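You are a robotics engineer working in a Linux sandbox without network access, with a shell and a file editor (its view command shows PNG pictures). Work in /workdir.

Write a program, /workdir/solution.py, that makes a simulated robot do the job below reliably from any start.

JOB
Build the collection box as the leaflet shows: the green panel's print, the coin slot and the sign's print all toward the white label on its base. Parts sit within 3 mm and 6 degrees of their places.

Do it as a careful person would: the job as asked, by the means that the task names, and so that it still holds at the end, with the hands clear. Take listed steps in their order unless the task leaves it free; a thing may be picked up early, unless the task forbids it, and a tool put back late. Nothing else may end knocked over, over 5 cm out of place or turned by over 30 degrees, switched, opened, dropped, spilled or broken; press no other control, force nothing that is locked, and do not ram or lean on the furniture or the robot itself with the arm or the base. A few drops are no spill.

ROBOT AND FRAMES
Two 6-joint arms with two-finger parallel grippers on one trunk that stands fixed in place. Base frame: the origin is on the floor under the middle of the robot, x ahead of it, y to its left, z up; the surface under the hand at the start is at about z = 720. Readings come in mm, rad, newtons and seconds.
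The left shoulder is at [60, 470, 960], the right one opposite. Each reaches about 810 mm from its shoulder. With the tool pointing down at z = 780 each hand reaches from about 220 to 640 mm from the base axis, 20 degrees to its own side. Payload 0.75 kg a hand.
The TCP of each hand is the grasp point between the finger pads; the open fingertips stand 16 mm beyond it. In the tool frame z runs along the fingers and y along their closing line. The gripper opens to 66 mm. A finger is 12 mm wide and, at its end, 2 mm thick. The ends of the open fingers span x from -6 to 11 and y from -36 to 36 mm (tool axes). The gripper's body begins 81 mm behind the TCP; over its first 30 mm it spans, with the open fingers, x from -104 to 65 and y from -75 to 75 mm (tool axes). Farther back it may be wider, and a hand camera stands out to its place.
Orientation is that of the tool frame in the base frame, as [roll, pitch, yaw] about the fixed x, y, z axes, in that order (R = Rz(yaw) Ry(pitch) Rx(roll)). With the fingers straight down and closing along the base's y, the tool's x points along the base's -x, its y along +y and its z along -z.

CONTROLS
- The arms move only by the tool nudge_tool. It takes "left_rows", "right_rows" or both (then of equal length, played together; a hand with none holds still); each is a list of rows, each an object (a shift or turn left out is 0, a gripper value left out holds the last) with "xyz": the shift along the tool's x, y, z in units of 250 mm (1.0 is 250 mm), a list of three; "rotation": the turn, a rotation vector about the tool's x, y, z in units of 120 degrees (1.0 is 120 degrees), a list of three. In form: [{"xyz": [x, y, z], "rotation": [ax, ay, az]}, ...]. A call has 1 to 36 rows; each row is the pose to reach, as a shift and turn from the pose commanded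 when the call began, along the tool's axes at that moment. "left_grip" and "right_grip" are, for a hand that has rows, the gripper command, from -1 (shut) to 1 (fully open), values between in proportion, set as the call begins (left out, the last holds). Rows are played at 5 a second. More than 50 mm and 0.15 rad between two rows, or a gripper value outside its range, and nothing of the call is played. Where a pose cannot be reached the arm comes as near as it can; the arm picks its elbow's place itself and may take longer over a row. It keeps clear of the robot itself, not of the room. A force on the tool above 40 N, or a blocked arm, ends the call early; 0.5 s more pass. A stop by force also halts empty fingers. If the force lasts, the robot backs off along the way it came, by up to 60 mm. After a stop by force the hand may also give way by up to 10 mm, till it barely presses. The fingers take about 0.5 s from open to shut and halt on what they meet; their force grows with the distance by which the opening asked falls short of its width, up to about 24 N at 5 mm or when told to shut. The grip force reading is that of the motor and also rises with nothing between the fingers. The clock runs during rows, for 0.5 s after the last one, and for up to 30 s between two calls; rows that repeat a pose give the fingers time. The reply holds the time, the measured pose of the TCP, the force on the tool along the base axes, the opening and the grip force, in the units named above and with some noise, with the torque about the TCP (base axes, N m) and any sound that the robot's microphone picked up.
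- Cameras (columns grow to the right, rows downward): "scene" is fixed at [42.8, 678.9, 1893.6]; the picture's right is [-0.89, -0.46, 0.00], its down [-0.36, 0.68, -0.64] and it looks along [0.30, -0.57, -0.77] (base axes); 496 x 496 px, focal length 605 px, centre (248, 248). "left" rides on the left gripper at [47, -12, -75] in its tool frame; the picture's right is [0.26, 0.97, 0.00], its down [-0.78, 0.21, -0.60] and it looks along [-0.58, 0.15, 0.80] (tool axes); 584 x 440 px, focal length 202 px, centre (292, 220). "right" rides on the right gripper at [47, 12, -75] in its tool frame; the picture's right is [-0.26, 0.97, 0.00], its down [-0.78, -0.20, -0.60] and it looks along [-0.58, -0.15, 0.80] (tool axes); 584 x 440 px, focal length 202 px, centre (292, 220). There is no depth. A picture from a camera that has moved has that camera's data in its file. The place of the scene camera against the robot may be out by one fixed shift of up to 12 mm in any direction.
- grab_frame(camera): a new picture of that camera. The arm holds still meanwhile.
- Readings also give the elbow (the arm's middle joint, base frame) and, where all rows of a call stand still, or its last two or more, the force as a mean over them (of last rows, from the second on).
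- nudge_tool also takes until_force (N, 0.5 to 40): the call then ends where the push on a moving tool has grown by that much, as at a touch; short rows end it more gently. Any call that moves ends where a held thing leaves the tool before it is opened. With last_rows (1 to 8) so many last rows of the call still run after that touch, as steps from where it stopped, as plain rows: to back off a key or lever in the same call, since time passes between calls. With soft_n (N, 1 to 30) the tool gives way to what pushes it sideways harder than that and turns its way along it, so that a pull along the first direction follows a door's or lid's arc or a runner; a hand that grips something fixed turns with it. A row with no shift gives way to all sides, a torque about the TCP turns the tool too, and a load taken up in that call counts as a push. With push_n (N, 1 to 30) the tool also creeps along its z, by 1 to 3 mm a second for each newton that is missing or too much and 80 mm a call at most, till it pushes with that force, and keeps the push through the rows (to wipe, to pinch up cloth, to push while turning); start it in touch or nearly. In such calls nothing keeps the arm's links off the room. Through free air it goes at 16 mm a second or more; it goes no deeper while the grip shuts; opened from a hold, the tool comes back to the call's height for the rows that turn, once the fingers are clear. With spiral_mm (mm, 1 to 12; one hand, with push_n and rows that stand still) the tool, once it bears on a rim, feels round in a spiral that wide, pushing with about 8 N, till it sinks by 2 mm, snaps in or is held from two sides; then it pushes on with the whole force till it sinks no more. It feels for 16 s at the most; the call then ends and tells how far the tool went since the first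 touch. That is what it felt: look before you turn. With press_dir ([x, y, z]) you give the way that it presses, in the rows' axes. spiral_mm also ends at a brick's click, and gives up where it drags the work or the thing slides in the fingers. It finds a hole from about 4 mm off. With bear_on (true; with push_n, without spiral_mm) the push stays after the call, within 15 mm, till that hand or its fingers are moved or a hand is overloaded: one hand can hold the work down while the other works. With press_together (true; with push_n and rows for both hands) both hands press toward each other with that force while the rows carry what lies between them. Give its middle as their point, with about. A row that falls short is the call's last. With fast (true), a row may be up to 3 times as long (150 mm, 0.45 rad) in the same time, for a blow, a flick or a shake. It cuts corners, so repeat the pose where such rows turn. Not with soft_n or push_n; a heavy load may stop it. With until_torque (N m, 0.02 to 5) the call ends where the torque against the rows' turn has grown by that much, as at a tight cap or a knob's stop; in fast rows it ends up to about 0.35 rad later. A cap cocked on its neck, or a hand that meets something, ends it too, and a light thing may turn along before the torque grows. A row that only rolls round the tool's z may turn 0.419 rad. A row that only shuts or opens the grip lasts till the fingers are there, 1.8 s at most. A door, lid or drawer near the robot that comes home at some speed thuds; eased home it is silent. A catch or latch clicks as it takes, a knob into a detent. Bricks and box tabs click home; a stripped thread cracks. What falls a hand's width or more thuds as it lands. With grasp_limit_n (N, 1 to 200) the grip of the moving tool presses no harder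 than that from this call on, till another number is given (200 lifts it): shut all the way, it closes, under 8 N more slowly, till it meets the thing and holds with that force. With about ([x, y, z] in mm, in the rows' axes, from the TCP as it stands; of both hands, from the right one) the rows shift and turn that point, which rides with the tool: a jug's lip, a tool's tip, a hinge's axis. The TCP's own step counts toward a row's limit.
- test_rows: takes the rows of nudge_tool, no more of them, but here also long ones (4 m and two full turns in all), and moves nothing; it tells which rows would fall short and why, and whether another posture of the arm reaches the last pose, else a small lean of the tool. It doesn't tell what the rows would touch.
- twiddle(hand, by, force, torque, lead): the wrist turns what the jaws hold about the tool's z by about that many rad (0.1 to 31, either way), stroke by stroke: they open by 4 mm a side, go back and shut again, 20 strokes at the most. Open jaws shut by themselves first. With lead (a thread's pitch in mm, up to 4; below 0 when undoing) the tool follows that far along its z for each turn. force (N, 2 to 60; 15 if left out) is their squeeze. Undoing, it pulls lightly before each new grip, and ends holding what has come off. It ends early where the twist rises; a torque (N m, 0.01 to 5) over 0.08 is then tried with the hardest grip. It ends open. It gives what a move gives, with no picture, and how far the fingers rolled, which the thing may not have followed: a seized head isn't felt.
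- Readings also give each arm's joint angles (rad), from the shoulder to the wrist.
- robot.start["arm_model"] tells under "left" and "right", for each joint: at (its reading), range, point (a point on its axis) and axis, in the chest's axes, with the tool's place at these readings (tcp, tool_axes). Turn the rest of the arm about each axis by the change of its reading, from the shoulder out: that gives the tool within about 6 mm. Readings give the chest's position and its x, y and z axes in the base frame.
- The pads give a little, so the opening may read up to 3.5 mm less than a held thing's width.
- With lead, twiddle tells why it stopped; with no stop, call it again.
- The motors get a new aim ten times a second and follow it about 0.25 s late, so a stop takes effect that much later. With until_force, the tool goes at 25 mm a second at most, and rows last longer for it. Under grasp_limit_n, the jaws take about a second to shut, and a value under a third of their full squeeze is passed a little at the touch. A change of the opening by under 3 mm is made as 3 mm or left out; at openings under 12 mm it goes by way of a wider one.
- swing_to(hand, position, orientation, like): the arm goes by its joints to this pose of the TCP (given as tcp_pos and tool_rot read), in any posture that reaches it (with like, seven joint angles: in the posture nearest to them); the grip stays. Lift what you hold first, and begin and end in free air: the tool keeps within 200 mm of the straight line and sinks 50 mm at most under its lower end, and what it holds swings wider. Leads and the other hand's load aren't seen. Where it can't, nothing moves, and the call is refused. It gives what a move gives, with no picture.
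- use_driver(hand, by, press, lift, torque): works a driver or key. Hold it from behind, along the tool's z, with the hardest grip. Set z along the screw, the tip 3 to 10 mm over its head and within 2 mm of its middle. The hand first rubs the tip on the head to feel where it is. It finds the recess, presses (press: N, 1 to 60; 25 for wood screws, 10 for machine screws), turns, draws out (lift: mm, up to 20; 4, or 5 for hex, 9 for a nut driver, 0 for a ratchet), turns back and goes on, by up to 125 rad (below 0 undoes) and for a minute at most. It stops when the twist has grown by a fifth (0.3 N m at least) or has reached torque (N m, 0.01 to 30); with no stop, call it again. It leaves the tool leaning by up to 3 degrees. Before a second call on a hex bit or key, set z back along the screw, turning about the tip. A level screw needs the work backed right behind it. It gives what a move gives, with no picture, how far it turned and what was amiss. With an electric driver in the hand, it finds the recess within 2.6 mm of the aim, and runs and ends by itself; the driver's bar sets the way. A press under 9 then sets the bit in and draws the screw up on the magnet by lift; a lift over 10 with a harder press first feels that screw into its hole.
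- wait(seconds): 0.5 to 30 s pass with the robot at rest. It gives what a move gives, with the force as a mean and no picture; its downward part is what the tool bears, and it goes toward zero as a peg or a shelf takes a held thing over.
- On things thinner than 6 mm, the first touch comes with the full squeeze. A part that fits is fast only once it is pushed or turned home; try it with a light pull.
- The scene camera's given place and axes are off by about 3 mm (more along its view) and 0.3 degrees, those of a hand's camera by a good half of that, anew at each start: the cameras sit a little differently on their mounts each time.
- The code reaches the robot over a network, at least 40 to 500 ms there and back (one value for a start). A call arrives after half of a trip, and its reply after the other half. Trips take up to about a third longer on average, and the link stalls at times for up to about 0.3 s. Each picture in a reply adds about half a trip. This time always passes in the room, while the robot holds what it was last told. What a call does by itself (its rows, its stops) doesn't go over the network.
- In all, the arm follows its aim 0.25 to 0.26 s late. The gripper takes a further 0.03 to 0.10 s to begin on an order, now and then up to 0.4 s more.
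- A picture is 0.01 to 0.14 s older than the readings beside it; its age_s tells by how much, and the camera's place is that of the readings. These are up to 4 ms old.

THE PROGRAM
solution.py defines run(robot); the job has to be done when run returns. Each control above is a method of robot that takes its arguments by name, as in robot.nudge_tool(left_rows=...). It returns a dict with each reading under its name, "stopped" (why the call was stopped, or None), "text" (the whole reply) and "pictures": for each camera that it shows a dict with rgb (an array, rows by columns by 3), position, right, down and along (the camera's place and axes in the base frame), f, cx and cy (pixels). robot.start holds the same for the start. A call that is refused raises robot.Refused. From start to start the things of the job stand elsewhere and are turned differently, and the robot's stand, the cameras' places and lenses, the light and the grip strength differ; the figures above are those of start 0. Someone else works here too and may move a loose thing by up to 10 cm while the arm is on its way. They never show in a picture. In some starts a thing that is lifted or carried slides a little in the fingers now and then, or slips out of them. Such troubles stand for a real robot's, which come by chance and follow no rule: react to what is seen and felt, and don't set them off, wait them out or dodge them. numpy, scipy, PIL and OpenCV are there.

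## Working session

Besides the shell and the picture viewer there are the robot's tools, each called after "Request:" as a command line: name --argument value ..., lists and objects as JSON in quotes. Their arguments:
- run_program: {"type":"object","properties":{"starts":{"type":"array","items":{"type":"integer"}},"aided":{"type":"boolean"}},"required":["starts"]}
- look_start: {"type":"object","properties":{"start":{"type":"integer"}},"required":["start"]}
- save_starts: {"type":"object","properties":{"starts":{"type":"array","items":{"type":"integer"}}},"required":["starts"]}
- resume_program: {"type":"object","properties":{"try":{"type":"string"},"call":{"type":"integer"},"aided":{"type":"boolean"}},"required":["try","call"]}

Start 0 reads:
clock: 0.0
left_tcp_pos: [351.7, 22.3, 1016.0]
left_tool_rot: [3.121, -0.014, 3.135]
left_wrist_force: [-0.6, 1.7, -0.6]
left_ft_torque: [0.0, -0.02, 0.0]
left_finger_gap: 66.0
left_finger_force: 0.1
left_joint angles: [0.993, 0.759, 0.0, 0.545, 0.002, 1.862, 0.986]
left_elbow: [195.9, 260.9, 1137.1]
right_tcp_pos: [359.7, -415.6, 996.8]
right_tool_rot: [-3.136, -0.019, -3.14]
right_wrist_force: [-0.6, 0.1, -1.4]
right_ft_torque: [0.04, 0.0, -0.03]
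right_finger_gap: 66.0
right_finger_force: 0.0
right_joint angles: [0.182, -0.141, 0.0, 1.944, -0.002, 1.36, 0.178]
right_elbow: [76.1, -467.1, 1265.0]
chest position: [0.1, -0.1, 959.9]
chest axes: [[1.0, 0.0, 0.0], [0.0, 1.0, 0.0], [0.0, 0.0, 1.0]]
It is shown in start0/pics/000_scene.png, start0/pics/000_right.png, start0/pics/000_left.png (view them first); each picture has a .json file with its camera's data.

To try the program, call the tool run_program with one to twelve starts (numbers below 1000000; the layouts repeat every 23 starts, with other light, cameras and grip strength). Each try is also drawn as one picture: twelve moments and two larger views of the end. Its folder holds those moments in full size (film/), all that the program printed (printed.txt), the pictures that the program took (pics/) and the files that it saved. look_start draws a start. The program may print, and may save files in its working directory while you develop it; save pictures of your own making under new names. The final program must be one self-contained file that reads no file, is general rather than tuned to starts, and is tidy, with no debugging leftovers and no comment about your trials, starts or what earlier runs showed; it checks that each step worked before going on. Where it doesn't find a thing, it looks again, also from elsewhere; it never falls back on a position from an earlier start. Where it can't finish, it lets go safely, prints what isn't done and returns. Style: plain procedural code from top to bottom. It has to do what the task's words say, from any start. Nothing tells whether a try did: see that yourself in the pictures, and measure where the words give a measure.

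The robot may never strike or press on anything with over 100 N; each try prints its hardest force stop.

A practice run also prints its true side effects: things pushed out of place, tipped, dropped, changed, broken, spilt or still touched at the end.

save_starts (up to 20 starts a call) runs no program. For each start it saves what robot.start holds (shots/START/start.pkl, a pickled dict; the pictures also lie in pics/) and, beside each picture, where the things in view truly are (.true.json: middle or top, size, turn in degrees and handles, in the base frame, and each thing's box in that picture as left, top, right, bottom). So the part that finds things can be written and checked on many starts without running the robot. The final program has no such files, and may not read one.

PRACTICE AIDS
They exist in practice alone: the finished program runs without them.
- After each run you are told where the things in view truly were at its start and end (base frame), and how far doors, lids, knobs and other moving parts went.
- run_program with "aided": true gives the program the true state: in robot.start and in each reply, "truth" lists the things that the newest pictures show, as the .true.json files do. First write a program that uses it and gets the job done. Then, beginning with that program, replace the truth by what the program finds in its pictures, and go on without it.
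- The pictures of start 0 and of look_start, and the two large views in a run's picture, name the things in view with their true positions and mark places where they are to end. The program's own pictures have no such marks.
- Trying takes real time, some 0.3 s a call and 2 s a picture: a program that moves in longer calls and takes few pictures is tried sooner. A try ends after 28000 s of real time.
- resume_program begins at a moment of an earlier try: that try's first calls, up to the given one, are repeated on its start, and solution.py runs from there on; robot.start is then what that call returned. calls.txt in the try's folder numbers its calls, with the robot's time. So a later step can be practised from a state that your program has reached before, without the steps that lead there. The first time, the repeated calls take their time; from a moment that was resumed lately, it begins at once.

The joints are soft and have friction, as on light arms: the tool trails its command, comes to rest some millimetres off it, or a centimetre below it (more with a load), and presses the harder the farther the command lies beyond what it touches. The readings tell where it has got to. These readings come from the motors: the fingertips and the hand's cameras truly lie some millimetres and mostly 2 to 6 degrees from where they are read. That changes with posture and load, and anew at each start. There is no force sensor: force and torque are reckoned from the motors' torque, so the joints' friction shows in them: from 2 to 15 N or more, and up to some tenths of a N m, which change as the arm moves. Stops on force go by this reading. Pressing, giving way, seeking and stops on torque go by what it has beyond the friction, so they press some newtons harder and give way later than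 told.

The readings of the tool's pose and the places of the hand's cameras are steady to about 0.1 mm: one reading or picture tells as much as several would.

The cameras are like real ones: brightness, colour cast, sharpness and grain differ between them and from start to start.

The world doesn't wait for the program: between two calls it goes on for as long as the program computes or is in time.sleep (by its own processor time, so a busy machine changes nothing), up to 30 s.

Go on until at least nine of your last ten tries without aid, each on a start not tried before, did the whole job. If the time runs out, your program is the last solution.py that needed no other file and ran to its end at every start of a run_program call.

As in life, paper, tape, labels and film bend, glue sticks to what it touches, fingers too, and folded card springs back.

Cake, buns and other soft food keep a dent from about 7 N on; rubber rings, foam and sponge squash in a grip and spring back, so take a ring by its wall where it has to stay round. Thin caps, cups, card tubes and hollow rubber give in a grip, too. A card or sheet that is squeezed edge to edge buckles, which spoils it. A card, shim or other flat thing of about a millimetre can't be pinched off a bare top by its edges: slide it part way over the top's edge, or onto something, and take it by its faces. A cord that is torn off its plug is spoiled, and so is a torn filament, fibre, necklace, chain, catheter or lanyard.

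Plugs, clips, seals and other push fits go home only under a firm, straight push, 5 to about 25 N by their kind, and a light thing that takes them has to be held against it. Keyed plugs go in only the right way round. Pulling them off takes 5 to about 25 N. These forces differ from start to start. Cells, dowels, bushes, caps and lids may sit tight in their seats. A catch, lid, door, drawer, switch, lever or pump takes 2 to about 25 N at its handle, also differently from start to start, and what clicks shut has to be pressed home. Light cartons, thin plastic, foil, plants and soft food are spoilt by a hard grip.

```bash
cd /workdir; ls -laR . | head -50; cat start0/pics/*.json; nproc; free -g; python3 -c "import cv2, scipy, numpy; print(cv2.__version__, scipy.__version__, numpy.__version__)"; pip list 2>/dev/null
```

```text
.:
total 16
drwxr-xr-x  4 agent agent 4096 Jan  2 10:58 .
drwxr-xr-x 22 root  root  4096 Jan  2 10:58 ..
drwxr-xr-x  2 agent agent 4096 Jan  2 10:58 pics
drwxr-xr-x  3 agent agent 4096 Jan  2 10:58 start0

./pics:
total 8
drwxr-xr-x 2 agent agent 4096 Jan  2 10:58 .
drwxr-xr-x 4 agent agent 4096 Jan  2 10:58 ..

./start0:
total 12
drwxr-xr-x 3 agent agent 4096 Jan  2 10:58 .
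drwxr-xr-x 4 agent agent 4096 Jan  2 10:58 ..
drwxr-xr-x 2 agent agent 4096 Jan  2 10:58 pics

./start0/pics:
total 1108
drwxr-xr-x 2 agent agent   4096 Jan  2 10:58 .
drwxr-xr-x 3 agent agent   4096 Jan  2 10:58 ..
-rw-r--r-- 1 agent agent    193 Jan  1  1970 000_left.json
-rw-r--r-- 1 agent agent 402018 Jan  1  1970 000_left.png
-rw-r--r-- 1 agent agent    195 Jan  1  1970 000_right.json
-rw-r--r-- 1 agent agent 337523 Jan  1  1970 000_right.png
-rw-r--r-- 1 agent agent    196 Jan  1  1970 000_scene.json
-rw-r--r-- 1 agent agent 367889 Jan  1  1970 000_scene.png
{"position": [305.6, 9.8, 1092.5], "right": [-0.2503, 0.9679, 0.0244], "down": [0.7854, 0.1882, 0.5896], "along": [0.566, 0.1668, -0.8073], "f": 201.5, "cx": 292.0, "cy": 220.0, "age_s": 0.115}{"position": [314.0, -402.5, 1073.8], "right": [0.2523, 0.9676, -0.0093], "down": [0.7883, -0.2, 0.5818], "along": [0.5611, -0.1541, -0.8133], "f": 201.5, "cx": 292.0, "cy": 220.0, "age_s": 0.12}{"position": [42.8, 678.9, 1893.6], "right": [-0.8859, -0.4639, 0.0], "down": [-0.3557, 0.6793, -0.6419], "along": [0.2978, -0.5687, -0.7668], "f": 605.2, "cx": 248.0, "cy": 248.0, "age_s": 0.124}2
               total        used        free      shared  buff/cache   available
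Mem:               3           0           3           0           0           3
Swap:              0           0           0
4.12.0 1.16.1 2.3.5
```

View /workdir/start0/pics/000_scene.png

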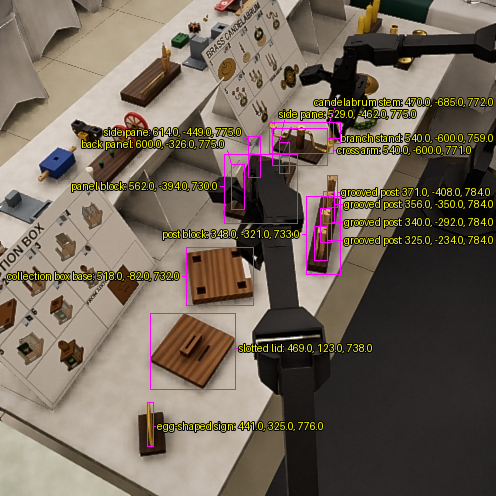

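View /workdir/start0/pics/000_right.png

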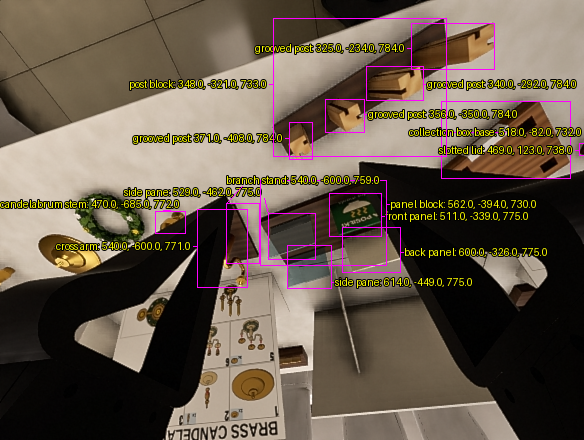

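View /workdir/start0/pics/000_left.png

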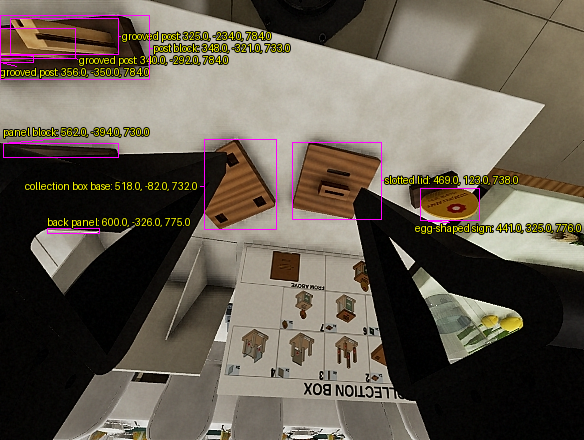

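Request:
save_starts --starts '[0,1,2,3,4,5,6,7,8,9,10,11]'

```text
shots/0: start.pkl, pics/000_scene.true.json, pics/000_right.true.json, pics/000_left.true.json
shots/1: start.pkl, pics/000_scene.true.json, pics/000_right.true.json, pics/000_left.true.json
shots/2: start.pkl, pics/000_scene.true.json, pics/000_right.true.json, pics/000_left.true.json
shots/3: start.pkl, pics/000_scene.true.json, pics/000_right.true.json, pics/000_left.true.json
shots/4: start.pkl, pics/000_scene.true.json, pics/000_right.true.json, pics/000_left.true.json
shots/5: start.pkl, pics/000_scene.true.json, pics/000_right.true.json, pics/000_left.true.json
shots/6: start.pkl, pics/000_scene.true.json, pics/000_right.true.json, pics/000_left.true.json
shots/7: start.pkl, pics/000_scene.true.json, pics/000_right.true.json, pics/000_left.true.json
shots/8: start.pkl, pics/000_scene.true.json, pics/000_right.true.json, pics/000_left.true.json
shots/9: start.pkl, pics/000_scene.true.json, pics/000_right.true.json, pics/000_left.true.json
shots/10: start.pkl, pics/000_scene.true.json, pics/000_right.true.json, pics/000_left.true.json
shots/11: start.pkl, pics/000_scene.true.json, pics/000_right.true.json, pics/000_left.true.json
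```

Request:
look_start --start 1

```text
clock: 0.0
left_tcp_pos: [288.5, -5.9, 1031.6]
left_tool_rot: [3.119, -0.012, 3.135]
left_wrist_force: [-1.2, 1.4, -0.9]
left_ft_torque: [-0.06, -0.02, 0.01]
left_finger_gap: 65.9
left_finger_force: 0.1
left_joint angles: [1.124, 0.745, 0.0, 0.517, 0.002, 1.906, 1.117]
left_elbow: [167.1, 246.7, 1140.0]
right_tcp_pos: [347.4, -396.5, 978.2]
right_tool_rot: [-3.136, -0.019, -3.14]
right_wrist_force: [-1.1, -0.4, 0.4]
right_ft_torque: [0.01, 0.02, 0.04]
right_finger_gap: 65.9
right_finger_force: 0.0
right_joint angles: [0.25, -0.15, 0.0, 2.018, 0.0, 1.295, 0.248]
right_elbow: [73.1, -467.0, 1266.1]
chest position: [0.2, 0.0, 960.0]
chest axes: [[1.0, 0.0, 0.0], [0.0, 1.0, 0.0], [0.0, 0.0, 1.0]]
pictures: runs/002_start1/pics/000_scene.png, runs/002_start1/pics/000_right.png, runs/002_start1/pics/000_left.png
```

```bash
cd /workdir; ls shots/0 shots/0/pics; cat shots/0/pics/000_scene.true.json; echo; python3 -c "
import pickle
d=pickle.load(open('shots/0/start.pkl','rb'))
for k,v in d.items():
    if k=='pictures':
        for c,p in v.items(): print(c,{a:(b if a!='rgb' else b.shape) for a,b in p.items()})
    else: print(k,v)
"
```

```text
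shots/0:
pics
start.pkl

shots/0/pics:
000_left.json
000_left.png
000_left.true.json
000_right.json
000_right.png
000_right.true.json
000_scene.json
000_scene.png
000_scene.true.json
{"time_s": 0.0, "things": [{"name": "collection box base", "centre": [518.0, -82.0, 732.0], "size": [144.0, 145.0, 25.0], "yaw": -53.0, "tilt": 0, "foot_top_z": [720.0, 745.0], "box": [186, 247, 253, 305]}, {"name": "grooved post", "centre": [325.0, -234.0, 784.0], "size": [20.0, 20.0, 116.0], "yaw": 105.0, "tilt": 0, "foot_top_z": [726.0, 842.0], "box": [314, 226, 327, 260]}, {"name": "grooved post", "centre": [340.0, -292.0, 784.0], "size": [20.0, 20.0, 116.0], "yaw": -165.0, "tilt": 0, "foot_top_z": [726.0, 842.0], "box": [320, 208, 331, 242]}, {"name": "grooved post", "centre": [356.0, -350.0, 784.0], "size": [20.0, 20.0, 116.0], "yaw": 105.0, "tilt": 0, "foot_top_z": [726.0, 842.0], "box": [323, 191, 334, 223]}, {"name": "grooved post", "centre": [371.0, -408.0, 784.0], "size": [20.0, 20.0, 116.0], "yaw": 15.0, "tilt": 0, "foot_top_z": [726.0, 842.0], "box": [327, 175, 337, 207]}, {"name": "front panel", "centre": [511.0, -339.0, 775.0], "size": [85.0, 3.0, 98.0], "yaw": -82.0, "tilt": 2, "foot_top_z": [726.0, 824.0]}, {"name": "side pane", "centre": [529.0, -462.0, 775.0], "size": [85.0, 3.0, 98.0], "yaw": -82.0, "tilt": 2, "foot_top_z": [726.0, 824.0], "box": [279, 142, 289, 173]}, {"name": "back panel", "centre": [600.0, -326.0, 775.0], "size": [85.0, 3.0, 98.0], "yaw": -82.0, "tilt": 2, "foot_top_z": [726.0, 824.0], "box": [231, 164, 244, 209]}, {"name": "side pane", "centre": [614.0, -449.0, 775.0], "size": [85.0, 3.0, 98.0], "yaw": -82.0, "tilt": 2, "foot_top_z": [726.0, 824.0], "box": [248, 136, 260, 177]}, {"name": "slotted lid", "centre": [469.0, 123.0, 738.0], "size": [136.0,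 136.0, 37.0], "yaw": -92.0, "tilt": 0, "foot_top_z": [720.0, 757.0], "box": [150, 313, 235, 389]}, {"name": "egg-shaped sign", "centre": [441.0, 325.0, 776.0], "size": [81.0, 4.0, 102.0], "yaw": -54.0, "tilt": 3, "foot_top_z": [725.0, 827.0], "box": [147, 402, 153, 446]}, {"name": "post block", "centre": [348.0, -321.0, 733.0], "size": [240.0, 50.0, 26.0], "yaw": -75.0, "tilt": 0, "foot_top_z": [720.0, 746.0], "box": [306, 196, 340, 274]}, {"name": "panel block", "centre": [562.0, -394.0, 730.0], "size": [240.0, 130.0, 20.0], "yaw": -82.0, "tilt": 0, "foot_top_z": [720.0, 740.0], "box": [224, 154, 297, 223]}, {"name": "cross arm", "centre": [540.0, -600.0, 771.0], "size": [198.0, 26.0, 62.0], "yaw": 0.0, "tilt": 0, "foot_top_z": [740.0, 802.0], "box": [269, 122, 333, 153]}, {"name": "branch stand", "centre": [540.0, -600.0, 759.0], "size": [80.0, 140.0, 78.0], "yaw": -90.0, "tilt": 0, "foot_top_z": [720.0, 798.0], "box": [272, 128, 327, 165]}, {"name": "candelabrum stem", "centre": [470.0, -685.0, 772.0], "size": [29.0, 29.0, 104.0], "yaw": -90.0, "tilt": 0, "foot_top_z": [720.0, 824.0], "box": [329, 122, 340, 143]}]}
stopped None
text clock: 0.0
left_tcp_pos: [351.7, 22.3, 1016.0]
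left_tool_rot: [3.121, -0.014, 3.135]
left_wrist_force: [-0.6, 1.7, -0.6]
left_ft_torque: [0.0, -0.02, 0.0]
left_finger_gap: 66.0
left_finger_force: 0.1
left_joint angles: [0.993, 0.759, 0.0, 0.545, 0.002, 1.862, 0.986]
left_elbow: [195.9, 260.9, 1137.1]
right_tcp_pos: [359.7, -415.6, 996.8]
right_tool_rot: [-3.136, -0.019, -3.14]
right_wrist_force: [-0.6, 0.1, -1.4]
right_ft_torque: [0.04, 0.0, -0.03]
right_finger_gap: 66.0
right_finger_force: 0.0
right_joint angles: [0.182, -0.141, 0.0, 1.944, -0.002, 1.36, 0.178]
right_elbow: [76.1, -467.1, 1265.0]
chest position: [0.1, -0.1, 959.9]
chest axes: [[1.0, 0.0, 0.0], [0.0, 1.0, 0.0], [0.0, 0.0, 1.0]]
clock 0.0
left_tcp_pos [351.7, 22.3, 1016.0]
left_tool_rot [3.121, -0.014, 3.135]
left_wrist_force [-0.6, 1.7, -0.6]
left_ft_torque [0.0, -0.02, 0.0]
left_finger_gap 66.0
left_finger_force 0.1
left_joint angles [0.993, 0.759, 0.0, 0.545, 0.002, 1.862, 0.986]
left_elbow [195.9, 260.9, 1137.1]
right_tcp_pos [359.7, -415.6, 996.8]
right_tool_rot [-3.136, -0.019, -3.14]
right_wrist_force [-0.6, 0.1, -1.4]
right_ft_torque [0.04, 0.0, -0.03]
right_finger_gap 66.0
right_finger_force 0.0
right_joint angles [0.182, -0.141, 0.0, 1.944, -0.002, 1.36, 0.178]
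right_elbow [76.1, -467.1, 1265.0]
chest position [0.1, -0.1, 959.9]
chest axes [[1.0, 0.0, 0.0], [0.0, 1.0, 0.0], [0.0, 0.0, 1.0]]
scene {'position': array([  42.8,  678.9, 1893.6]), 'right': array([-0.8859, -0.4639,  0.    ]), 'down': array([-0.3557,  0.6793, -0.6419]), 'along': array([ 0.2978, -0.5687, -0.7668]), 'f': 605.2, 'cx': 248.0, 'cy': 248.0, 'age_s': 0.124, 'rgb': (496, 496, 3)}
right {'position': array([ 314. , -402.5, 1073.8]), 'right': array([ 0.2523,  0.9676, -0.0093]), 'down': array([ 0.7883, -0.2   ,  0.5818]), 'along': array([ 0.5611, -0.1541, -0.8133]), 'f': 201.5, 'cx': 292.0, 'cy': 220.0, 'age_s': 0.12, 'rgb': (440, 584, 3)}
left {'position': array([ 305.6,    9.8, 1092.5]), 'right': array([-0.2503,  0.9679,  0.0244]), 'down': array([0.7854, 0.1882, 0.5896]), 'along': array([ 0.566 ,  0.1668, -0.8073]), 'f': 201.5, 'cx': 292.0, 'cy': 220.0, 'age_s': 0.115, 'rgb': (440, 584, 3)}
arm_model {'left': {'at': [0.99309, 0.75974, 0.0, 0.54384, 0.00087, 1.86296, 0.98559], 'range': [[-3.05433, 3.05433], [-1.81514, 1.22173], [0.0, 0.0], [0.03491, 3.10669], [-3.05433, 3.05433], [-1.8326, 2.19911], [-3.05433, 3.05433]], 'point': [[60.0, 470.0, -48.0], [60.0, 470.0, 0.0], [60.0, 470.0, 0.0], [196.4, 260.7, 176.5], [301.7, 99.1, 229.3], [354.4, 18.3, 255.7], [352.9, 20.5, 151.0]], 'axis': [[0.0, 0.0, -1.0], [0.8377, 0.5461, 0.0], [0.0, 0.0, 0.0], [0.8377, 0.5461, 0.0], [-0.5267, 0.808, -0.2641], [0.8379, 0.5459, -0.0009], [0.0143, -0.0203, 0.9997]], 'slides': [False, False, False, False, False, False, False], 'tcp': [351.6, 22.4, 56.1], 'tool_axes': [[-0.9999, 0.0069, 0.0136], [0.0071, 0.9998, 0.0202], [-0.0135, 0.0203, -0.9997]]}, 'right': {'at': [0.18082, -0.14172, 0.0, 1.94465, -0.00192, 1.35926, 0.17802], 'range': [[-3.05433, 3.05433], [-1.81514, 1.22173], [0.0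, 0.0], [0.03491, 3.10669], [-3.05433, 3.05433], [-1.8326, 2.19911], [-3.05433, 3.05433]], 'point': [[60.0, -470.0, -48.1], [60.0, -470.0, 0.0], [60.0, -470.0, 0.0], [76.3, -467.0, 305.4], [267.8, -432.0, 259.4], [363.5, -414.5, 236.4], [361.4, -415.1, 131.7]], 'axis': [[0.0, 0.0, 1.0], [-0.1798, 0.9837, 0.0], [0.0, 0.0, 0.0], [-0.1798, 0.9837, 0.0], [0.9573, 0.175, -0.23], [-0.1802, 0.9836, -0.0019], [-0.0199, -0.0056, -0.9998]], 'slides': [False, False, False, False, False, False, False], 'tcp': [359.6, -415.6, 36.7], 'tool_axes': [[-0.9998, -0.0024, 0.0191], [-0.0025, 1.0, -0.0056], [-0.0191, -0.0056, -0.9998]]}}
```

Request:
save_starts --starts '[12,13,14,15,16,17,18,19,20,21,22]'

```text
shots/12: start.pkl, pics/000_scene.true.json, pics/000_right.true.json, pics/000_left.true.json
shots/13: start.pkl, pics/000_scene.true.json, pics/000_right.true.json, pics/000_left.true.json
shots/14: start.pkl, pics/000_scene.true.json, pics/000_right.true.json, pics/000_left.true.json
shots/15: start.pkl, pics/000_scene.true.json, pics/000_right.true.json, pics/000_left.true.json
shots/16: start.pkl, pics/000_scene.true.json, pics/000_right.true.json, pics/000_left.true.json
shots/17: start.pkl, pics/000_scene.true.json, pics/000_right.true.json, pics/000_left.true.json
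shots/18: start.pkl, pics/000_scene.true.json, pics/000_right.true.json, pics/000_left.true.json
shots/19: start.pkl, pics/000_scene.true.json, pics/000_right.true.json, pics/000_left.true.json
shots/20: start.pkl, pics/000_scene.true.json, pics/000_right.true.json, pics/000_left.true.json
shots/21: start.pkl, pics/000_scene.true.json, pics/000_right.true.json, pics/000_left.true.json
shots/22: start.pkl, pics/000_scene.true.json, pics/000_right.true.json, pics/000_left.true.json
```

View /workdir/runs/002_start1/pics/000_scene.png

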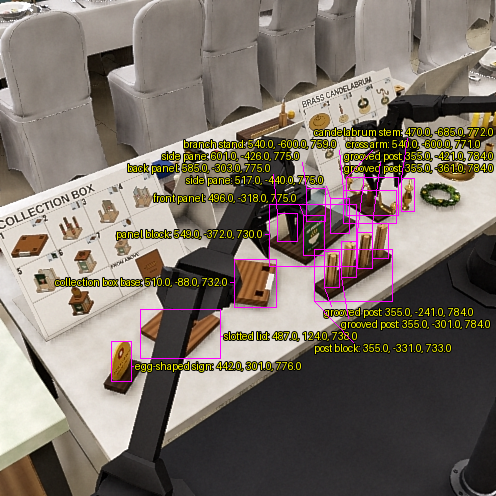

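```bash
cd /workdir; mkdir -p dev; cat > dev/tab.py <<'E'
import json,pickle,numpy as np
for s in range(23):
    T={}
    seen=set()
    rows=[]
    for c in ['scene','left','right']:
        for t in json.load(open(f'shots/{s}/pics/000_{c}.true.json'))['things']:
            k=(t['name'],tuple(t['centre']))
            if k in seen: continue
            seen.add(k); rows.append(t)
    d=pickle.load(open(f'shots/{s}/start.pkl','rb'))
    p=d['pictures']
    print('---',s,'scene',p['scene']['position'],p['scene']['along'],p['scene']['f'],p['scene']['rgb'].shape,'hf',p['left']['f'],p['right']['f'],p['left']['rgb'].shape,'L',d['left_tcp_pos'],'R',d['right_tcp_pos'],d['chest position'])
    print('  ', '; '.join(f"{t['name'].split()[-1] if t['name'].split()[-1] not in('panel','block') else t['name']} {[int(x) for x in t['centre']]} {int(t['yaw'])}" for t in sorted(rows,key=lambda t:t['name'])))
E
python3 dev/tab.py
```

```text
--- 0 scene [  42.8  678.9 1893.6] [ 0.2978 -0.5687 -0.7668] 605.2 (496, 496, 3) hf 201.5 201.5 (440, 584, 3) L [351.7, 22.3, 1016.0] R [359.7, -415.6, 996.8] [0.1, -0.1, 959.9]
   back panel [600, -326, 775] -82; stand [540, -600, 759] -90; stem [470, -685, 772] -90; base [518, -82, 732] -53; arm [540, -600, 771] 0; sign [441, 325, 776] -54; front panel [511, -339, 775] -82; post [325, -234, 784] 105; post [340, -292, 784] -165; post [356, -350, 784] 105; post [371, -408, 784] 15; panel block [562, -394, 730] -82; post block [348, -321, 733] -75; pane [529, -462, 775] -82; pane [614, -449, 775] -82; lid [469, 123, 738] -92
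--- 1 scene [-356.3  594.6 1728. ] [ 0.6081 -0.4967 -0.6193] 575.0 (496, 496, 3) hf 201.5 201.5 (440, 584, 3) L [288.5, -5.9, 1031.6] R [347.4, -396.5, 978.2] [0.2, 0.0, 960.0]
   back panel [585, -303, 775] -81; stand [540, -600, 759] -90; stem [470, -685, 772] -90; base [510, -88, 732] -50; arm [540, -600, 771] 0; sign [442, 301, 776] -58; front panel [496, -318, 775] -81; post [355, -241, 784] 90; post [355, -301, 784] 180; post [355, -361, 784] 90; post [355, -421, 784] 0; panel block [549, -372, 730] -81; post block [355, -331, 733] -90; pane [517, -440, 775] -80; pane [601, -426, 775] -81; lid [487, 124, 738] -74
--- 2 scene [-363.5  779.7 2147.5] [ 0.4901 -0.4731 -0.7321] 681.4 (496, 496, 3) hf 201.5 201.5 (440, 584, 3) L [344.8, 73.8, 959.9] R [370.1, -335.4, 976.9] [0.0, -0.2, 960.0]
   back panel [586, -237, 775] -81; stand [540, -550, 759] -90; stem [470, -635, 772] -90; base [543, -3, 732] -102; arm [540, -550, 771] 0; sign [454, 365, 776] -78; front panel [497, -252, 775] -81; post [400, -229, 784] 93; post [403, -289, 784] -177; post [405, -349, 784] 93; post [408, -409, 784] 3; panel block [550, -306, 730] -81; post block [404, -319, 733] -87; pane [518, -374, 775] -81; pane [602, -360, 775] -81; lid [506, 191, 738] -117
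--- 3 scene [-128.5  676.8 1814.9] [ 0.4246 -0.5732 -0.7008] 595.5 (496, 496, 3) hf 201.5 201.5 (440, 584, 3) L [285.5, -32.6, 931.6] R [267.5, -359.8, 962.2] [0.2, -0.1, 960.0]
   back panel [552, -279, 775] -97; stand [490, -600, 759] -90; base [450, -66, 732] -69; arm [490, -600, 771] 0; sign [500, 319, 776] -79; front panel [463, -269, 775] -97; post [359, -291, 784] 88; post [357, -351, 784] 178; post [355, -411, 784] 88; post [353, -471, 784] -2; panel block [499, -335, 730] -97; post block [356, -381, 733] -92; pane [449, -392, 775] -96; pane [534, -402, 775] -97; lid [370, 130, 738] -71
--- 4 scene [ -382.8 -1628.6  2164.4] [ 0.4018  0.7016 -0.5885] 681.4 (496, 496, 3) hf 201.5 201.5 (440, 584, 3) L [287.3, 30.0, 1056.5] R [404.3, -344.8, 1013.0] [-0.0, 0.1, 960.2]
   back panel [604, -284, 775] -91; stand [540, -550, 759] -90; stem [470, -635, 772] -90; base [520, -5, 732] -77; arm [540, -550, 771] 0; sign [409, 363, 776] -59; front panel [514, -283, 775] -91; post [386, -238, 784] 100; post [397, -297, 784] -170; post [408, -356, 784] 100; post [418, -415, 784] 10; panel block [556, -345, 730] -91; post block [402, -327, 733] -80; pane [513, -407, 775] -91; pane [598, -408, 775] -91; lid [576, 192, 738] -93
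--- 5 scene [-354.   801.1 2176.5] [ 0.4642 -0.5091 -0.7248] 681.4 (496, 496, 3) hf 201.5 201.5 (440, 584, 3) L [286.9, -11.6, 931.0] R [345.6, -335.0, 1013.4] [0.0, 0.1, 960.1]
   back panel [571, -310, 775] -90; stand [490, -600, 759] -90; stem [420, -685, 772] -90; base [449, -89, 732] -104; arm [490, -600, 771] 0; sign [514, 317, 776] -50; front panel [481, -310, 775] -90; post [323, -239, 784] 107; post [341, -296, 784] -163; post [358, -354, 784] 107; post [376, -411, 784] 17; panel block [524, -372, 730] -90; post block [350, -325, 733] -73; pane [482, -434, 775] -90; pane [568, -434, 775] -90; lid [459, 133, 738] -114
--- 6 scene [ 134.8  678.1 1437. ] [ 0.3498 -0.6962 -0.6268] 457.5 (496, 496, 3) hf 201.5 201.5 (440, 584, 3) L [288.5, 5.7, 1034.8] R [337.0, -302.5, 964.2] [-0.1, 0.0, 960.2]
   back panel [618, -268, 775] -89; stand [540, -550, 759] -90; base [493, -11, 732] -110; arm [540, -550, 771] 0; sign [407, 369, 776] -65; front panel [528, -269, 775] -89; post [385, -235, 784] 112; post [408, -291, 784] -158; post [430, -346, 784] 112; post [453, -402, 784] 22; panel block [571, -331, 730] -89; post block [419, -319, 733] -68; pane [529, -393, 775] -89; pane [615, -392, 775] -89; lid [514, 193, 738] -90
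--- 7 scene [ -317.2 -1531.2  2280.2] [ 0.379   0.6553 -0.6535] 681.4 (496, 496, 3) hf 201.5 201.5 (440, 584, 3) L [352.5, 20.0, 989.8] R [366.4, -311.0, 1042.0] [-0.1, 0.1, 959.8]
   back panel [619, -242, 775] -91; base [520, -35, 732] -117; arm [540, -600, 771] 0; sign [574, 326, 776] -77; front panel [529, -240, 775] -91; post [418, -280, 784] 98; post [426, -339, 784] -172; post [435, -399, 784] 98; post [443, -458, 784] 8; panel block [571, -303, 730] -91; post block [430, -369, 733] -82; pane [527, -364, 775] -91; pane [613, -366, 775] -91; lid [520, 163, 738] -92
--- 8 scene [  17.5 1361.9 1794.5] [ 0.2607 -0.8035 -0.5352] 681.4 (496, 496, 3) hf 201.5 201.5 (440, 584, 3) L [351.6, 7.6, 971.8] R [391.2, -409.4, 1058.0] [-0.1, 0.1, 960.0]
   back panel [610, -233, 775] -89; stand [540, -550, 759] -90; stem [470, -635, 772] -90; base [479, -28, 732] -110; arm [540, -550, 771] 0; sign [495, 341, 776] -111; front panel [520, -235, 775] -89; post [389, -247, 784] 97; post [396, -306, 784] -173; post [404, -366, 784] 97; post [411, -425, 784] 7; panel block [564, -296, 730] -89; post block [400, -336, 733] -83; pane [522, -359, 775] -89; pane [608, -357, 775] -89; lid [468, 158, 738] -82
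--- 9 scene [-358.8  825.3 2095.8] [ 0.4855 -0.5205 -0.7024] 681.4 (496, 496, 3) hf 201.5 201.5 (440, 584, 3) L [352.3, 11.1, 957.4] R [382.9, -346.5, 998.9] [0.1, -0.1, 960.0]
   back panel [586, -335, 775] -90; stand [540, -600, 759] -90; base [506, -67, 732] -120; arm [540, -600, 771] 0; sign [422, 307, 776] -116; front panel [496, -335, 775] -90; post [408, -222, 784] 84; post [402, -282, 784] 174; post [397, -342, 784] 84; post [391, -401, 784] -6; panel block [539, -397, 730] -90; post block [399, -312, 733] -96; pane [496, -459, 775] -90; pane [582, -459, 775] -90; sign block [424, 305, 729] -116; lid [395, 119, 738] -91
--- 10 scene [-100.1  860.6 2248.7] [ 0.2924 -0.5427 -0.7874] 681.4 (496, 496, 3) hf 201.5 201.5 (440, 584, 3) L [351.6, 18.5, 998.2] R [396.4, -435.7, 974.8] [-0.1, -0.1, 960.0]
   back panel [563, -232, 775] -83; stand [490, -600, 759] -90; stem [420, -685, 772] -90; base [427, -54, 732] -74; arm [490, -600, 771] 0; sign [496, 323, 776] -121; front panel [474, -243, 775] -83; post [290, -225, 784] 103; post [304, -284, 784] -167; post [317, -342, 784] 103; post [331, -401, 784] 13; panel block [524, -300, 730] -83; post block [310, -313, 733] -77; pane [489, -367, 775] -83; pane [574, -356, 775] -83; lid [415, 143, 738] -105
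--- 11 scene [ -72.   839.  2251.7] [ 0.2893 -0.5368 -0.7926] 681.4 (496, 496, 3) hf 201.5 201.5 (440, 584, 3) L [287.2, -16.5, 955.0] R [344.5, -422.7, 1038.9] [0.0, -0.1, 960.1]
   back panel [539, -276, 775] -77; stand [490, -600, 759] -90; stem [420, -685, 772] -90; base [411, -66, 732] -106; arm [490, -600, 771] 0; sign [468, 308, 776] -79; front panel [452, -297, 775] -77; post [361, -297, 784] 91; post [362, -357, 784] -179; post [363, -417, 784] 91; post [363, -477, 784] 1; panel block [508, -347, 730] -77; post block [362, -387, 733] -89; pane [481, -417, 775] -77; pane [564, -398, 775] -77; lid [493, 122, 738] -79
--- 12 scene [ -98.5 -653.6 1883.2] [ 0.4574  0.4442 -0.7704] 681.4 (496, 496, 3) hf 201.5 201.5 (440, 584, 3) L [287.4, 27.9, 1058.3] R [327.8, -259.5, 1062.7] [0.1, 0.1, 959.9]
   back panel [619, -235, 775] -84; base [534, -26, 732] -97; sign [380, 334, 776] -84; front panel [529, -244, 775] -84; post [435, -224, 784] 82; post [427, -283, 784] 172; post [419, -343, 784] 82; post [411, -402, 784] -8; panel block [578, -301, 730] -84; post block [423, -313, 733] -98; pane [541, -367, 775] -84; pane [626, -359, 775] -84; lid [515, 164, 738] -105
--- 13 scene [-155.   663.1 1863. ] [ 0.4612 -0.505  -0.7296] 580.3 (496, 496, 3) hf 201.5 201.5 (440, 584, 3) L [350.5, 30.1, 970.4] R [396.0, -378.0, 976.5] [0.0, -0.0, 959.9]
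   back panel [605, -239, 775] -94; stand [540, -550, 759] -90; stem [470, -635, 772] -90; base [492, -35, 732] -91; arm [540, -550, 771] 0; sign [404, 337, 776] -106; post [360, -235, 784] 105; post [376, -293, 784] -165; post [392, -351, 784] 105; post [408, -408, 784] 15; panel block [554, -298, 730] -94; post block [384, -322, 733] -75; pane [507, -357, 775] -94; pane [593, -363, 775] -94; sign block [406, 336, 729] -106; lid [431, 177, 738] -122
--- 14 scene [  42.4  803.5 1805.6] [ 0.3096 -0.6439 -0.6997] 628.9 (496, 496, 3) hf 201.5 201.5 (440, 584, 3) L [351.3, 29.2, 1020.4] R [387.1, -327.3, 981.5] [-0.0, 0.2, 960.1]
   back panel [590, -285, 775] -80; stand [540, -600, 759] -90; base [511, -56, 732] -75; arm [540, -600, 771] 0; sign [450, 310, 776] -68; front panel [502, -301, 775] -80; post [351, -227, 784] 96; post [357, -287, 784] -174; post [363, -346, 784] 96; post [369, -406, 784] 6; panel block [555, -355, 730] -80; post block [360, -317, 733] -84; pane [523, -423, 775] -80; pane [608, -408, 775] -80; sign block [452, 311, 729] -68; lid [442, 145, 738] -109
--- 15 scene [ 128.2  660.4 1953.9] [ 0.2803 -0.5245 -0.8039] 649.9 (496, 496, 3) hf 201.5 201.5 (440, 584, 3) L [351.0, 34.6, 985.2] R [388.0, -340.6, 1030.6] [-0.1, -0.0, 960.0]
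   back panel [619, -256, 775] -89; stand [540, -550, 759] -90; stem [470, -635, 772] -90; base [474, -19, 732] -61; arm [540, -550, 771] 0; sign [523, 345, 776] -76; front panel [529, -257, 775] -89; post [450, -246, 784] 82; post [442, -306, 784] 172; post [433, -365, 784] 82; post [425, -425, 784] -8; panel block [573, -318, 730] -89; post block [437, -336, 733] -98; pane [530, -381, 775] -89; pane [616, -380, 775] -89; lid [489, 200, 738] -79
--- 16 scene [ 258.4  687.8 1424.5] [ 0.2268 -0.7666 -0.6008] 496.9 (496, 496, 3) hf 201.5 201.5 (440, 584, 3) L [288.0, -13.5, 1036.1] R [339.1, -401.4, 1039.7] [0.0, 0.0, 960.1]
   back panel [617, -285, 775] -95; stand [540, -600, 759] -90; stem [470, -685, 772] -90; base [519, -84, 732] -53; arm [540, -600, 771] 0; sign [522, 294, 776] -116; front panel [527, -277, 775] -95; post [417, -284, 784] 60; post [387, -337, 784] 150; post [357, -389, 784] 60; post [328, -441, 784] -30; panel block [565, -342, 730] -95; post block [372, -363, 733] -120; pane [517, -400, 775] -95; pane [602, -408, 775] -95; lid [443, 130, 738] -60
--- 17 scene [-147.4  995.2 2156.9] [ 0.3462 -0.5867 -0.7321] 681.4 (496, 496, 3) hf 201.5 201.5 (440, 584, 3) L [351.4, 22.2, 1012.3] R [329.6, -304.2, 1014.0] [-0.0, 0.2, 959.9]
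   back panel [592, -237, 775] -90; stand [540, -550, 759] -90; base [505, -19, 732] -67; arm [540, -550, 771] 0; sign [508, 389, 776] -71; front panel [502, -237, 775] -90; post [327, -205, 784] 114; post [351, -260, 784] -156; post [376, -315, 784] 114; post [400, -370, 784] 24; panel block [545, -299, 730] -90; post block [364, -288, 733] -66; pane [502, -361, 775] -90; pane [588, -361, 775] -90; lid [450, 199, 738] -81
--- 18 scene [ 192.7  -33.5 1801.8] [ 0.2409 -0.0037 -0.9705] 441.5 (496, 496, 3) hf 201.5 201.5 (440, 584, 3) L [348.2, 55.3, 1009.7] R [412.5, -346.6, 968.5] [0.1, -0.2, 960.0]
   back panel [619, -257, 775] -90; stand [540, -550, 759] -90; stem [470, -635, 772] -90; base [508, -15, 732] -65; arm [540, -550, 771] 0; sign [426, 360, 776] -94; front panel [529, -257, 775] -90; post [429, -206, 784] 96; post [435, -265, 784] -174; post [442, -325, 784] 96; post [448, -385, 784] 6; panel block [572, -319, 730] -90; post block [438, -295, 733] -84; pane [528, -381, 775] -90; pane [614, -381, 775] -90; lid [450, 189, 738] -85
--- 19 scene [-249.4  716.5 2243.9] [ 0.4187 -0.4648 -0.7801] 681.4 (496, 496, 3) hf 201.5 201.5 (440, 584, 3) L [287.2, -16.5, 971.7] R [425.3, -401.1, 1005.8] [0.0, -0.1, 960.0]
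   back panel [628, -289, 775] -101; stand [540, -600, 759] -90; stem [470, -685, 772] -90; base [458, -61, 732] -63; arm [540, -600, 771] 0; sign [473, 306, 776] -61; front panel [539, -272, 775] -101; post [398, -259, 784] 69; post [377, -315, 784] 159; post [355, -371, 784] 69; post [333, -427, 784] -21; panel block [570, -341, 730] -101; post block [366, -343, 733] -111; pane [516, -394, 775] -101; pane [601, -410, 775] -101; lid [456, 148, 738] -90
--- 20 scene [ 103.2 -786.9 1397.4] [ 0.3021  0.6845 -0.6635] 504.3 (496, 496, 3) hf 201.5 201.5 (440, 584, 3) L [287.0, -6.5, 931.8] R [376.5, -441.9, 1062.3] [-0.1, -0.1, 959.7]
   back panel [536, -280, 775] -84; stand [490, -600, 759] -90; stem [420, -685, 772] -90; base [453, -20, 732] -94; arm [490, -600, 771] 0; sign [529, 312, 776] -114; front panel [447, -289, 775] -84; post [320, -259, 784] 81; post [311, -318, 784] 171; post [302, -377, 784] 81; post [293, -436, 784] -9; panel block [496, -346, 730] -84; post block [306, -348, 733] -99; pane [459, -412, 775] -84; pane [545, -404, 775] -84; lid [436, 155, 738] -98
--- 21 scene [ -58.3 -750.9 1830.8] [ 0.4313  0.5014 -0.75  ] 681.4 (496, 496, 3) hf 201.5 201.5 (440, 584, 3) L [288.4, 10.4, 1049.1] R [353.1, -266.7, 984.7] [-0.1, 0.1, 959.9]
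   back panel [588, -262, 775] -85; stand [540, -550, 759] -90; stem [470, -635, 772] -90; base [472, 7, 732] -121; arm [540, -550, 771] 0; sign [451, 374, 776] -117; front panel [499, -270, 775] -85; post [372, -216, 784] 93; post [375, -276, 784] -177; post [377, -336, 784] 93; post [380, -396, 784] 3; panel block [547, -328, 730] -85; post block [376, -306, 733] -87; pane [509, -393, 775] -85; pane [595, -386, 775] -85; lid [476, 208, 738] -95
--- 22 scene [ 238.1  757.1 1417.9] [ 0.2654 -0.7731 -0.5761] 472.9 (496, 496, 3) hf 201.5 201.5 (440, 584, 3) L [351.9, 18.9, 1013.8] R [329.2, -308.0, 1004.7] [0.0, 0.2, 959.9]
   back panel [602, -269, 775] -91; stand [540, -550, 759] -90; stem [470, -635, 772] -90; base [475, -14, 732] -107; arm [540, -550, 771] 0; sign [599, 326, 776] -77; front panel [512, -268, 775] -91; post [372, -205, 784] 108; post [391, -262, 784] -162; post [410, -319, 784] 108; post [429, -376, 784] 18; panel block [554, -331, 730] -91; post block [400, -291, 733] -72; pane [510, -392, 775] -91; pane [596, -393, 775] -91; lid [559, 188, 738] -98
```

```bash
cd /workdir; cat > dev/mont.py <<'E'
import pickle,numpy as np,cv2
ims=[pickle.load(open(f'shots/{s}/start.pkl','rb'))['pictures']['scene']['rgb'] for s in range(12)]
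ims=[cv2.resize(i,(496,496)) for i in ims]
M=np.vstack([np.hstack(ims[i*4:i*4+4]) for i in range(3)])
cv2.imwrite('dev/m.png',M[...,::-1])
E
python3 dev/mont.py
```

```text
(no output)
```

View /workdir/dev/m.png

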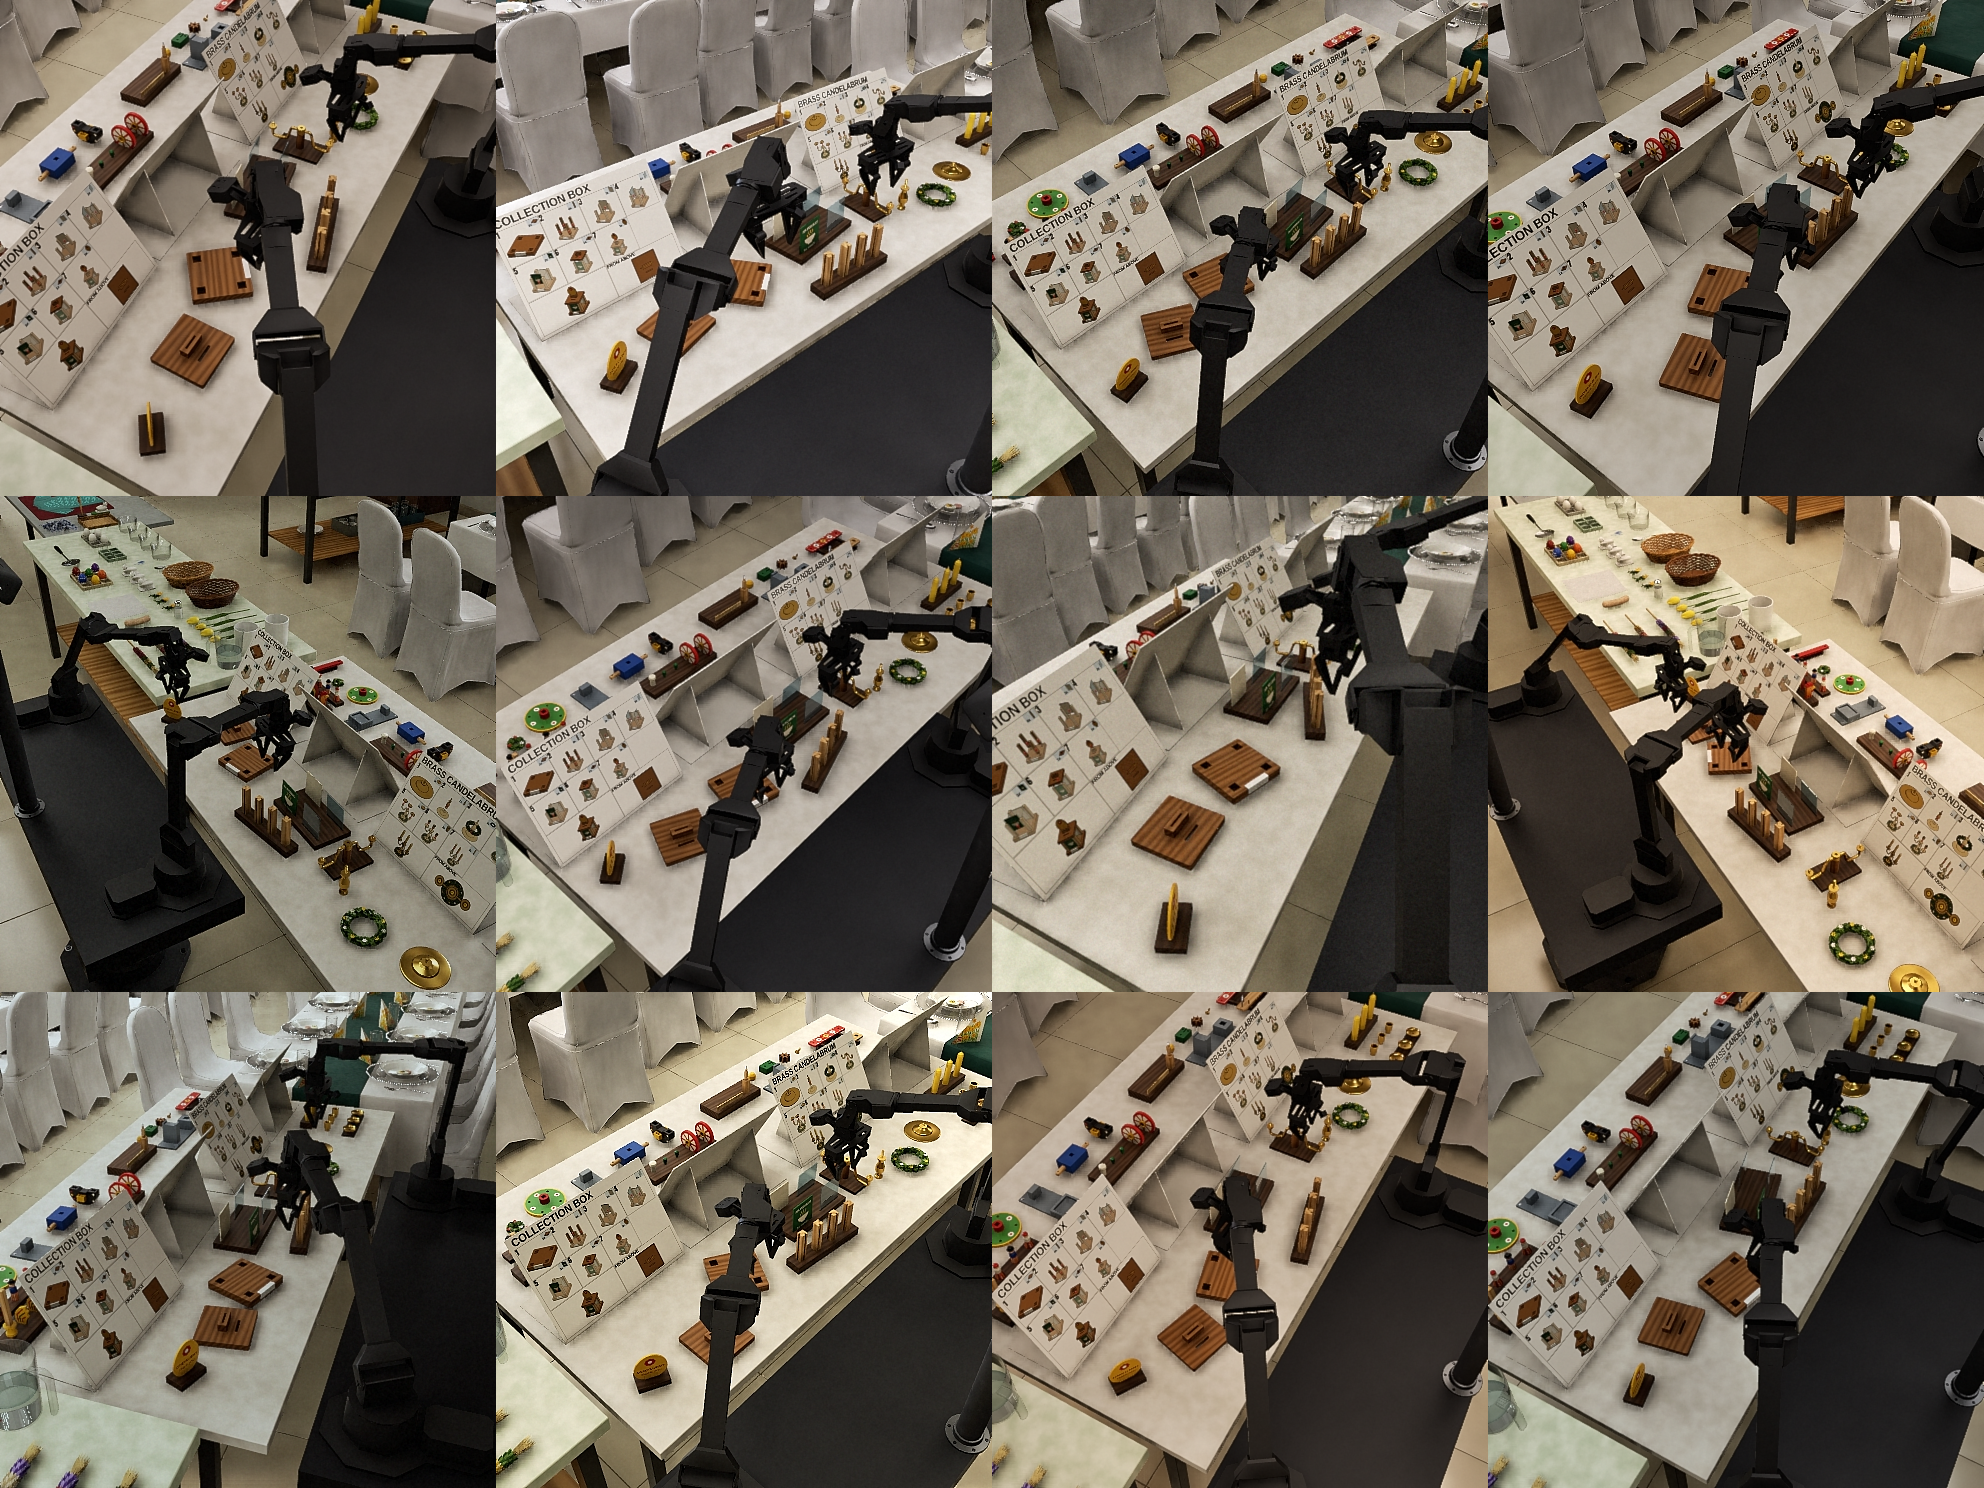

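```bash
cd /workdir; cat > dev/geo.py <<'E'
import pickle,numpy as np,json
def ray(p,u,v):
    return np.array(p['along'])+np.array(p['right'])*(u-p['cx'])/p['f']+np.array(p['down'])*(v-p['cy'])/p['f']
def onz(p,u,v,z):
    r=ray(p,u,v); o=np.array(p['position']); return o+r*(z-o[2])/r[2]
if __name__=='__main__':
    d=pickle.load(open('shots/0/start.pkl','rb'))['pictures']
    print(onz(d['left'],242,245,720),onz(d['left'],368,250,720), onz(d['scene'],56,408,720),onz(d['scene'],157,278,720))
E
python3 dev/geo.py
cat > solution.py <<'E'
import numpy as np, pickle, time
from scipy.spatial.transform import Rotation as Rot
S={}
def pose(h):
    r=S['r']; return Rot.from_euler('xyz',r[h+'_tool_rot']).as_matrix(), np.array(r[h+'_tcp_pos'],float)
def down(yaw=0,pitch=0,roll=0):
    return (Rot.from_euler('z',yaw,degrees=True)*Rot.from_euler('y',pitch,degrees=True)*Rot.from_euler('x',roll,degrees=True)).as_matrix()@np.diag([-1.,1,-1])
def move(h,p,R,step=30,hold=2,**kw):
    R0,p0=pose(h)
    d=R0.T@(np.array(p,float)-p0); w=Rot.from_matrix(R0.T@R).as_rotvec()
    n=int(max(1,np.ceil(np.linalg.norm(d)/step),np.ceil(np.linalg.norm(w)/0.12)))
    rows=[{'xyz':list(d*min(1,(i+1)/n)/250),'rotation':list(w*min(1,(i+1)/n)/np.radians(120))} for i in range(n+hold)]
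    S['r']=S['robot'].nudge_tool(**{h+'_rows':rows},**kw)
    R1,p1=pose(h)
    print(h,'t',S['r']['clock'],'err',np.round(p1-p,1),np.round(np.degrees(Rot.from_matrix(R1@R.T).as_rotvec()),1),S['r']['stopped'],S['r'][h+'_wrist_force'],list(S['r']['pictures']))
def run(robot):
    S['robot']=robot; S['r']=robot.start
    print(robot.start['truth'][:2])
    log=[]
    def shot(h):
        r=robot.grab_frame(camera=h); log.append(r); return r
    move('right',[400,-330,920],down()); r=shot('right'); print(r['text']); print(r.keys())
    move('right',[380,-330,880],down(0,20)); shot('right')
    move('right',[500,-380,880],down(0,0)); shot('right')
    move('right',[500,-380,900],down(0,30)); shot('right')
    move('right',[400,-400,980],down(0,0))
    move('left',[520,100,900],down(0,-25)); shot('left'); print(S['r']['text'])
    move('left',[620,120,900],down(0,-25)); shot('left')
    move('left',[620,220,900],down(0,-25)); shot('left')
    move('left',[620,20,900],down(0,-25)); shot('left')
    move('left',[469,123,830],down(0,0)); shot('left')
    move('left',[469,123,830],down(0,25)); shot('left')
    move('left',[420,123,790],down(0,0)); shot('left')
    move('left',[480,-82,830],down(0,0)); shot('left')
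    move('left',[500,-82,790],down(0,0)); shot('left')
    move('left',[480,-82,830],down(0,25)); shot('left')
    move('left',[420,325,900],down(0,0)); shot('left')
    move('left',[420,325,860],down(30,-10)); shot('left')
    pickle.dump(log,open('log.pkl','wb'))
E
```

```text
[670.72759389 -15.37399655 720.        ] [614.23237628 303.41146675 720.        ] [650.35579621 375.71067091 720.        ] [650.26937369  -4.83588251 720.        ]
```

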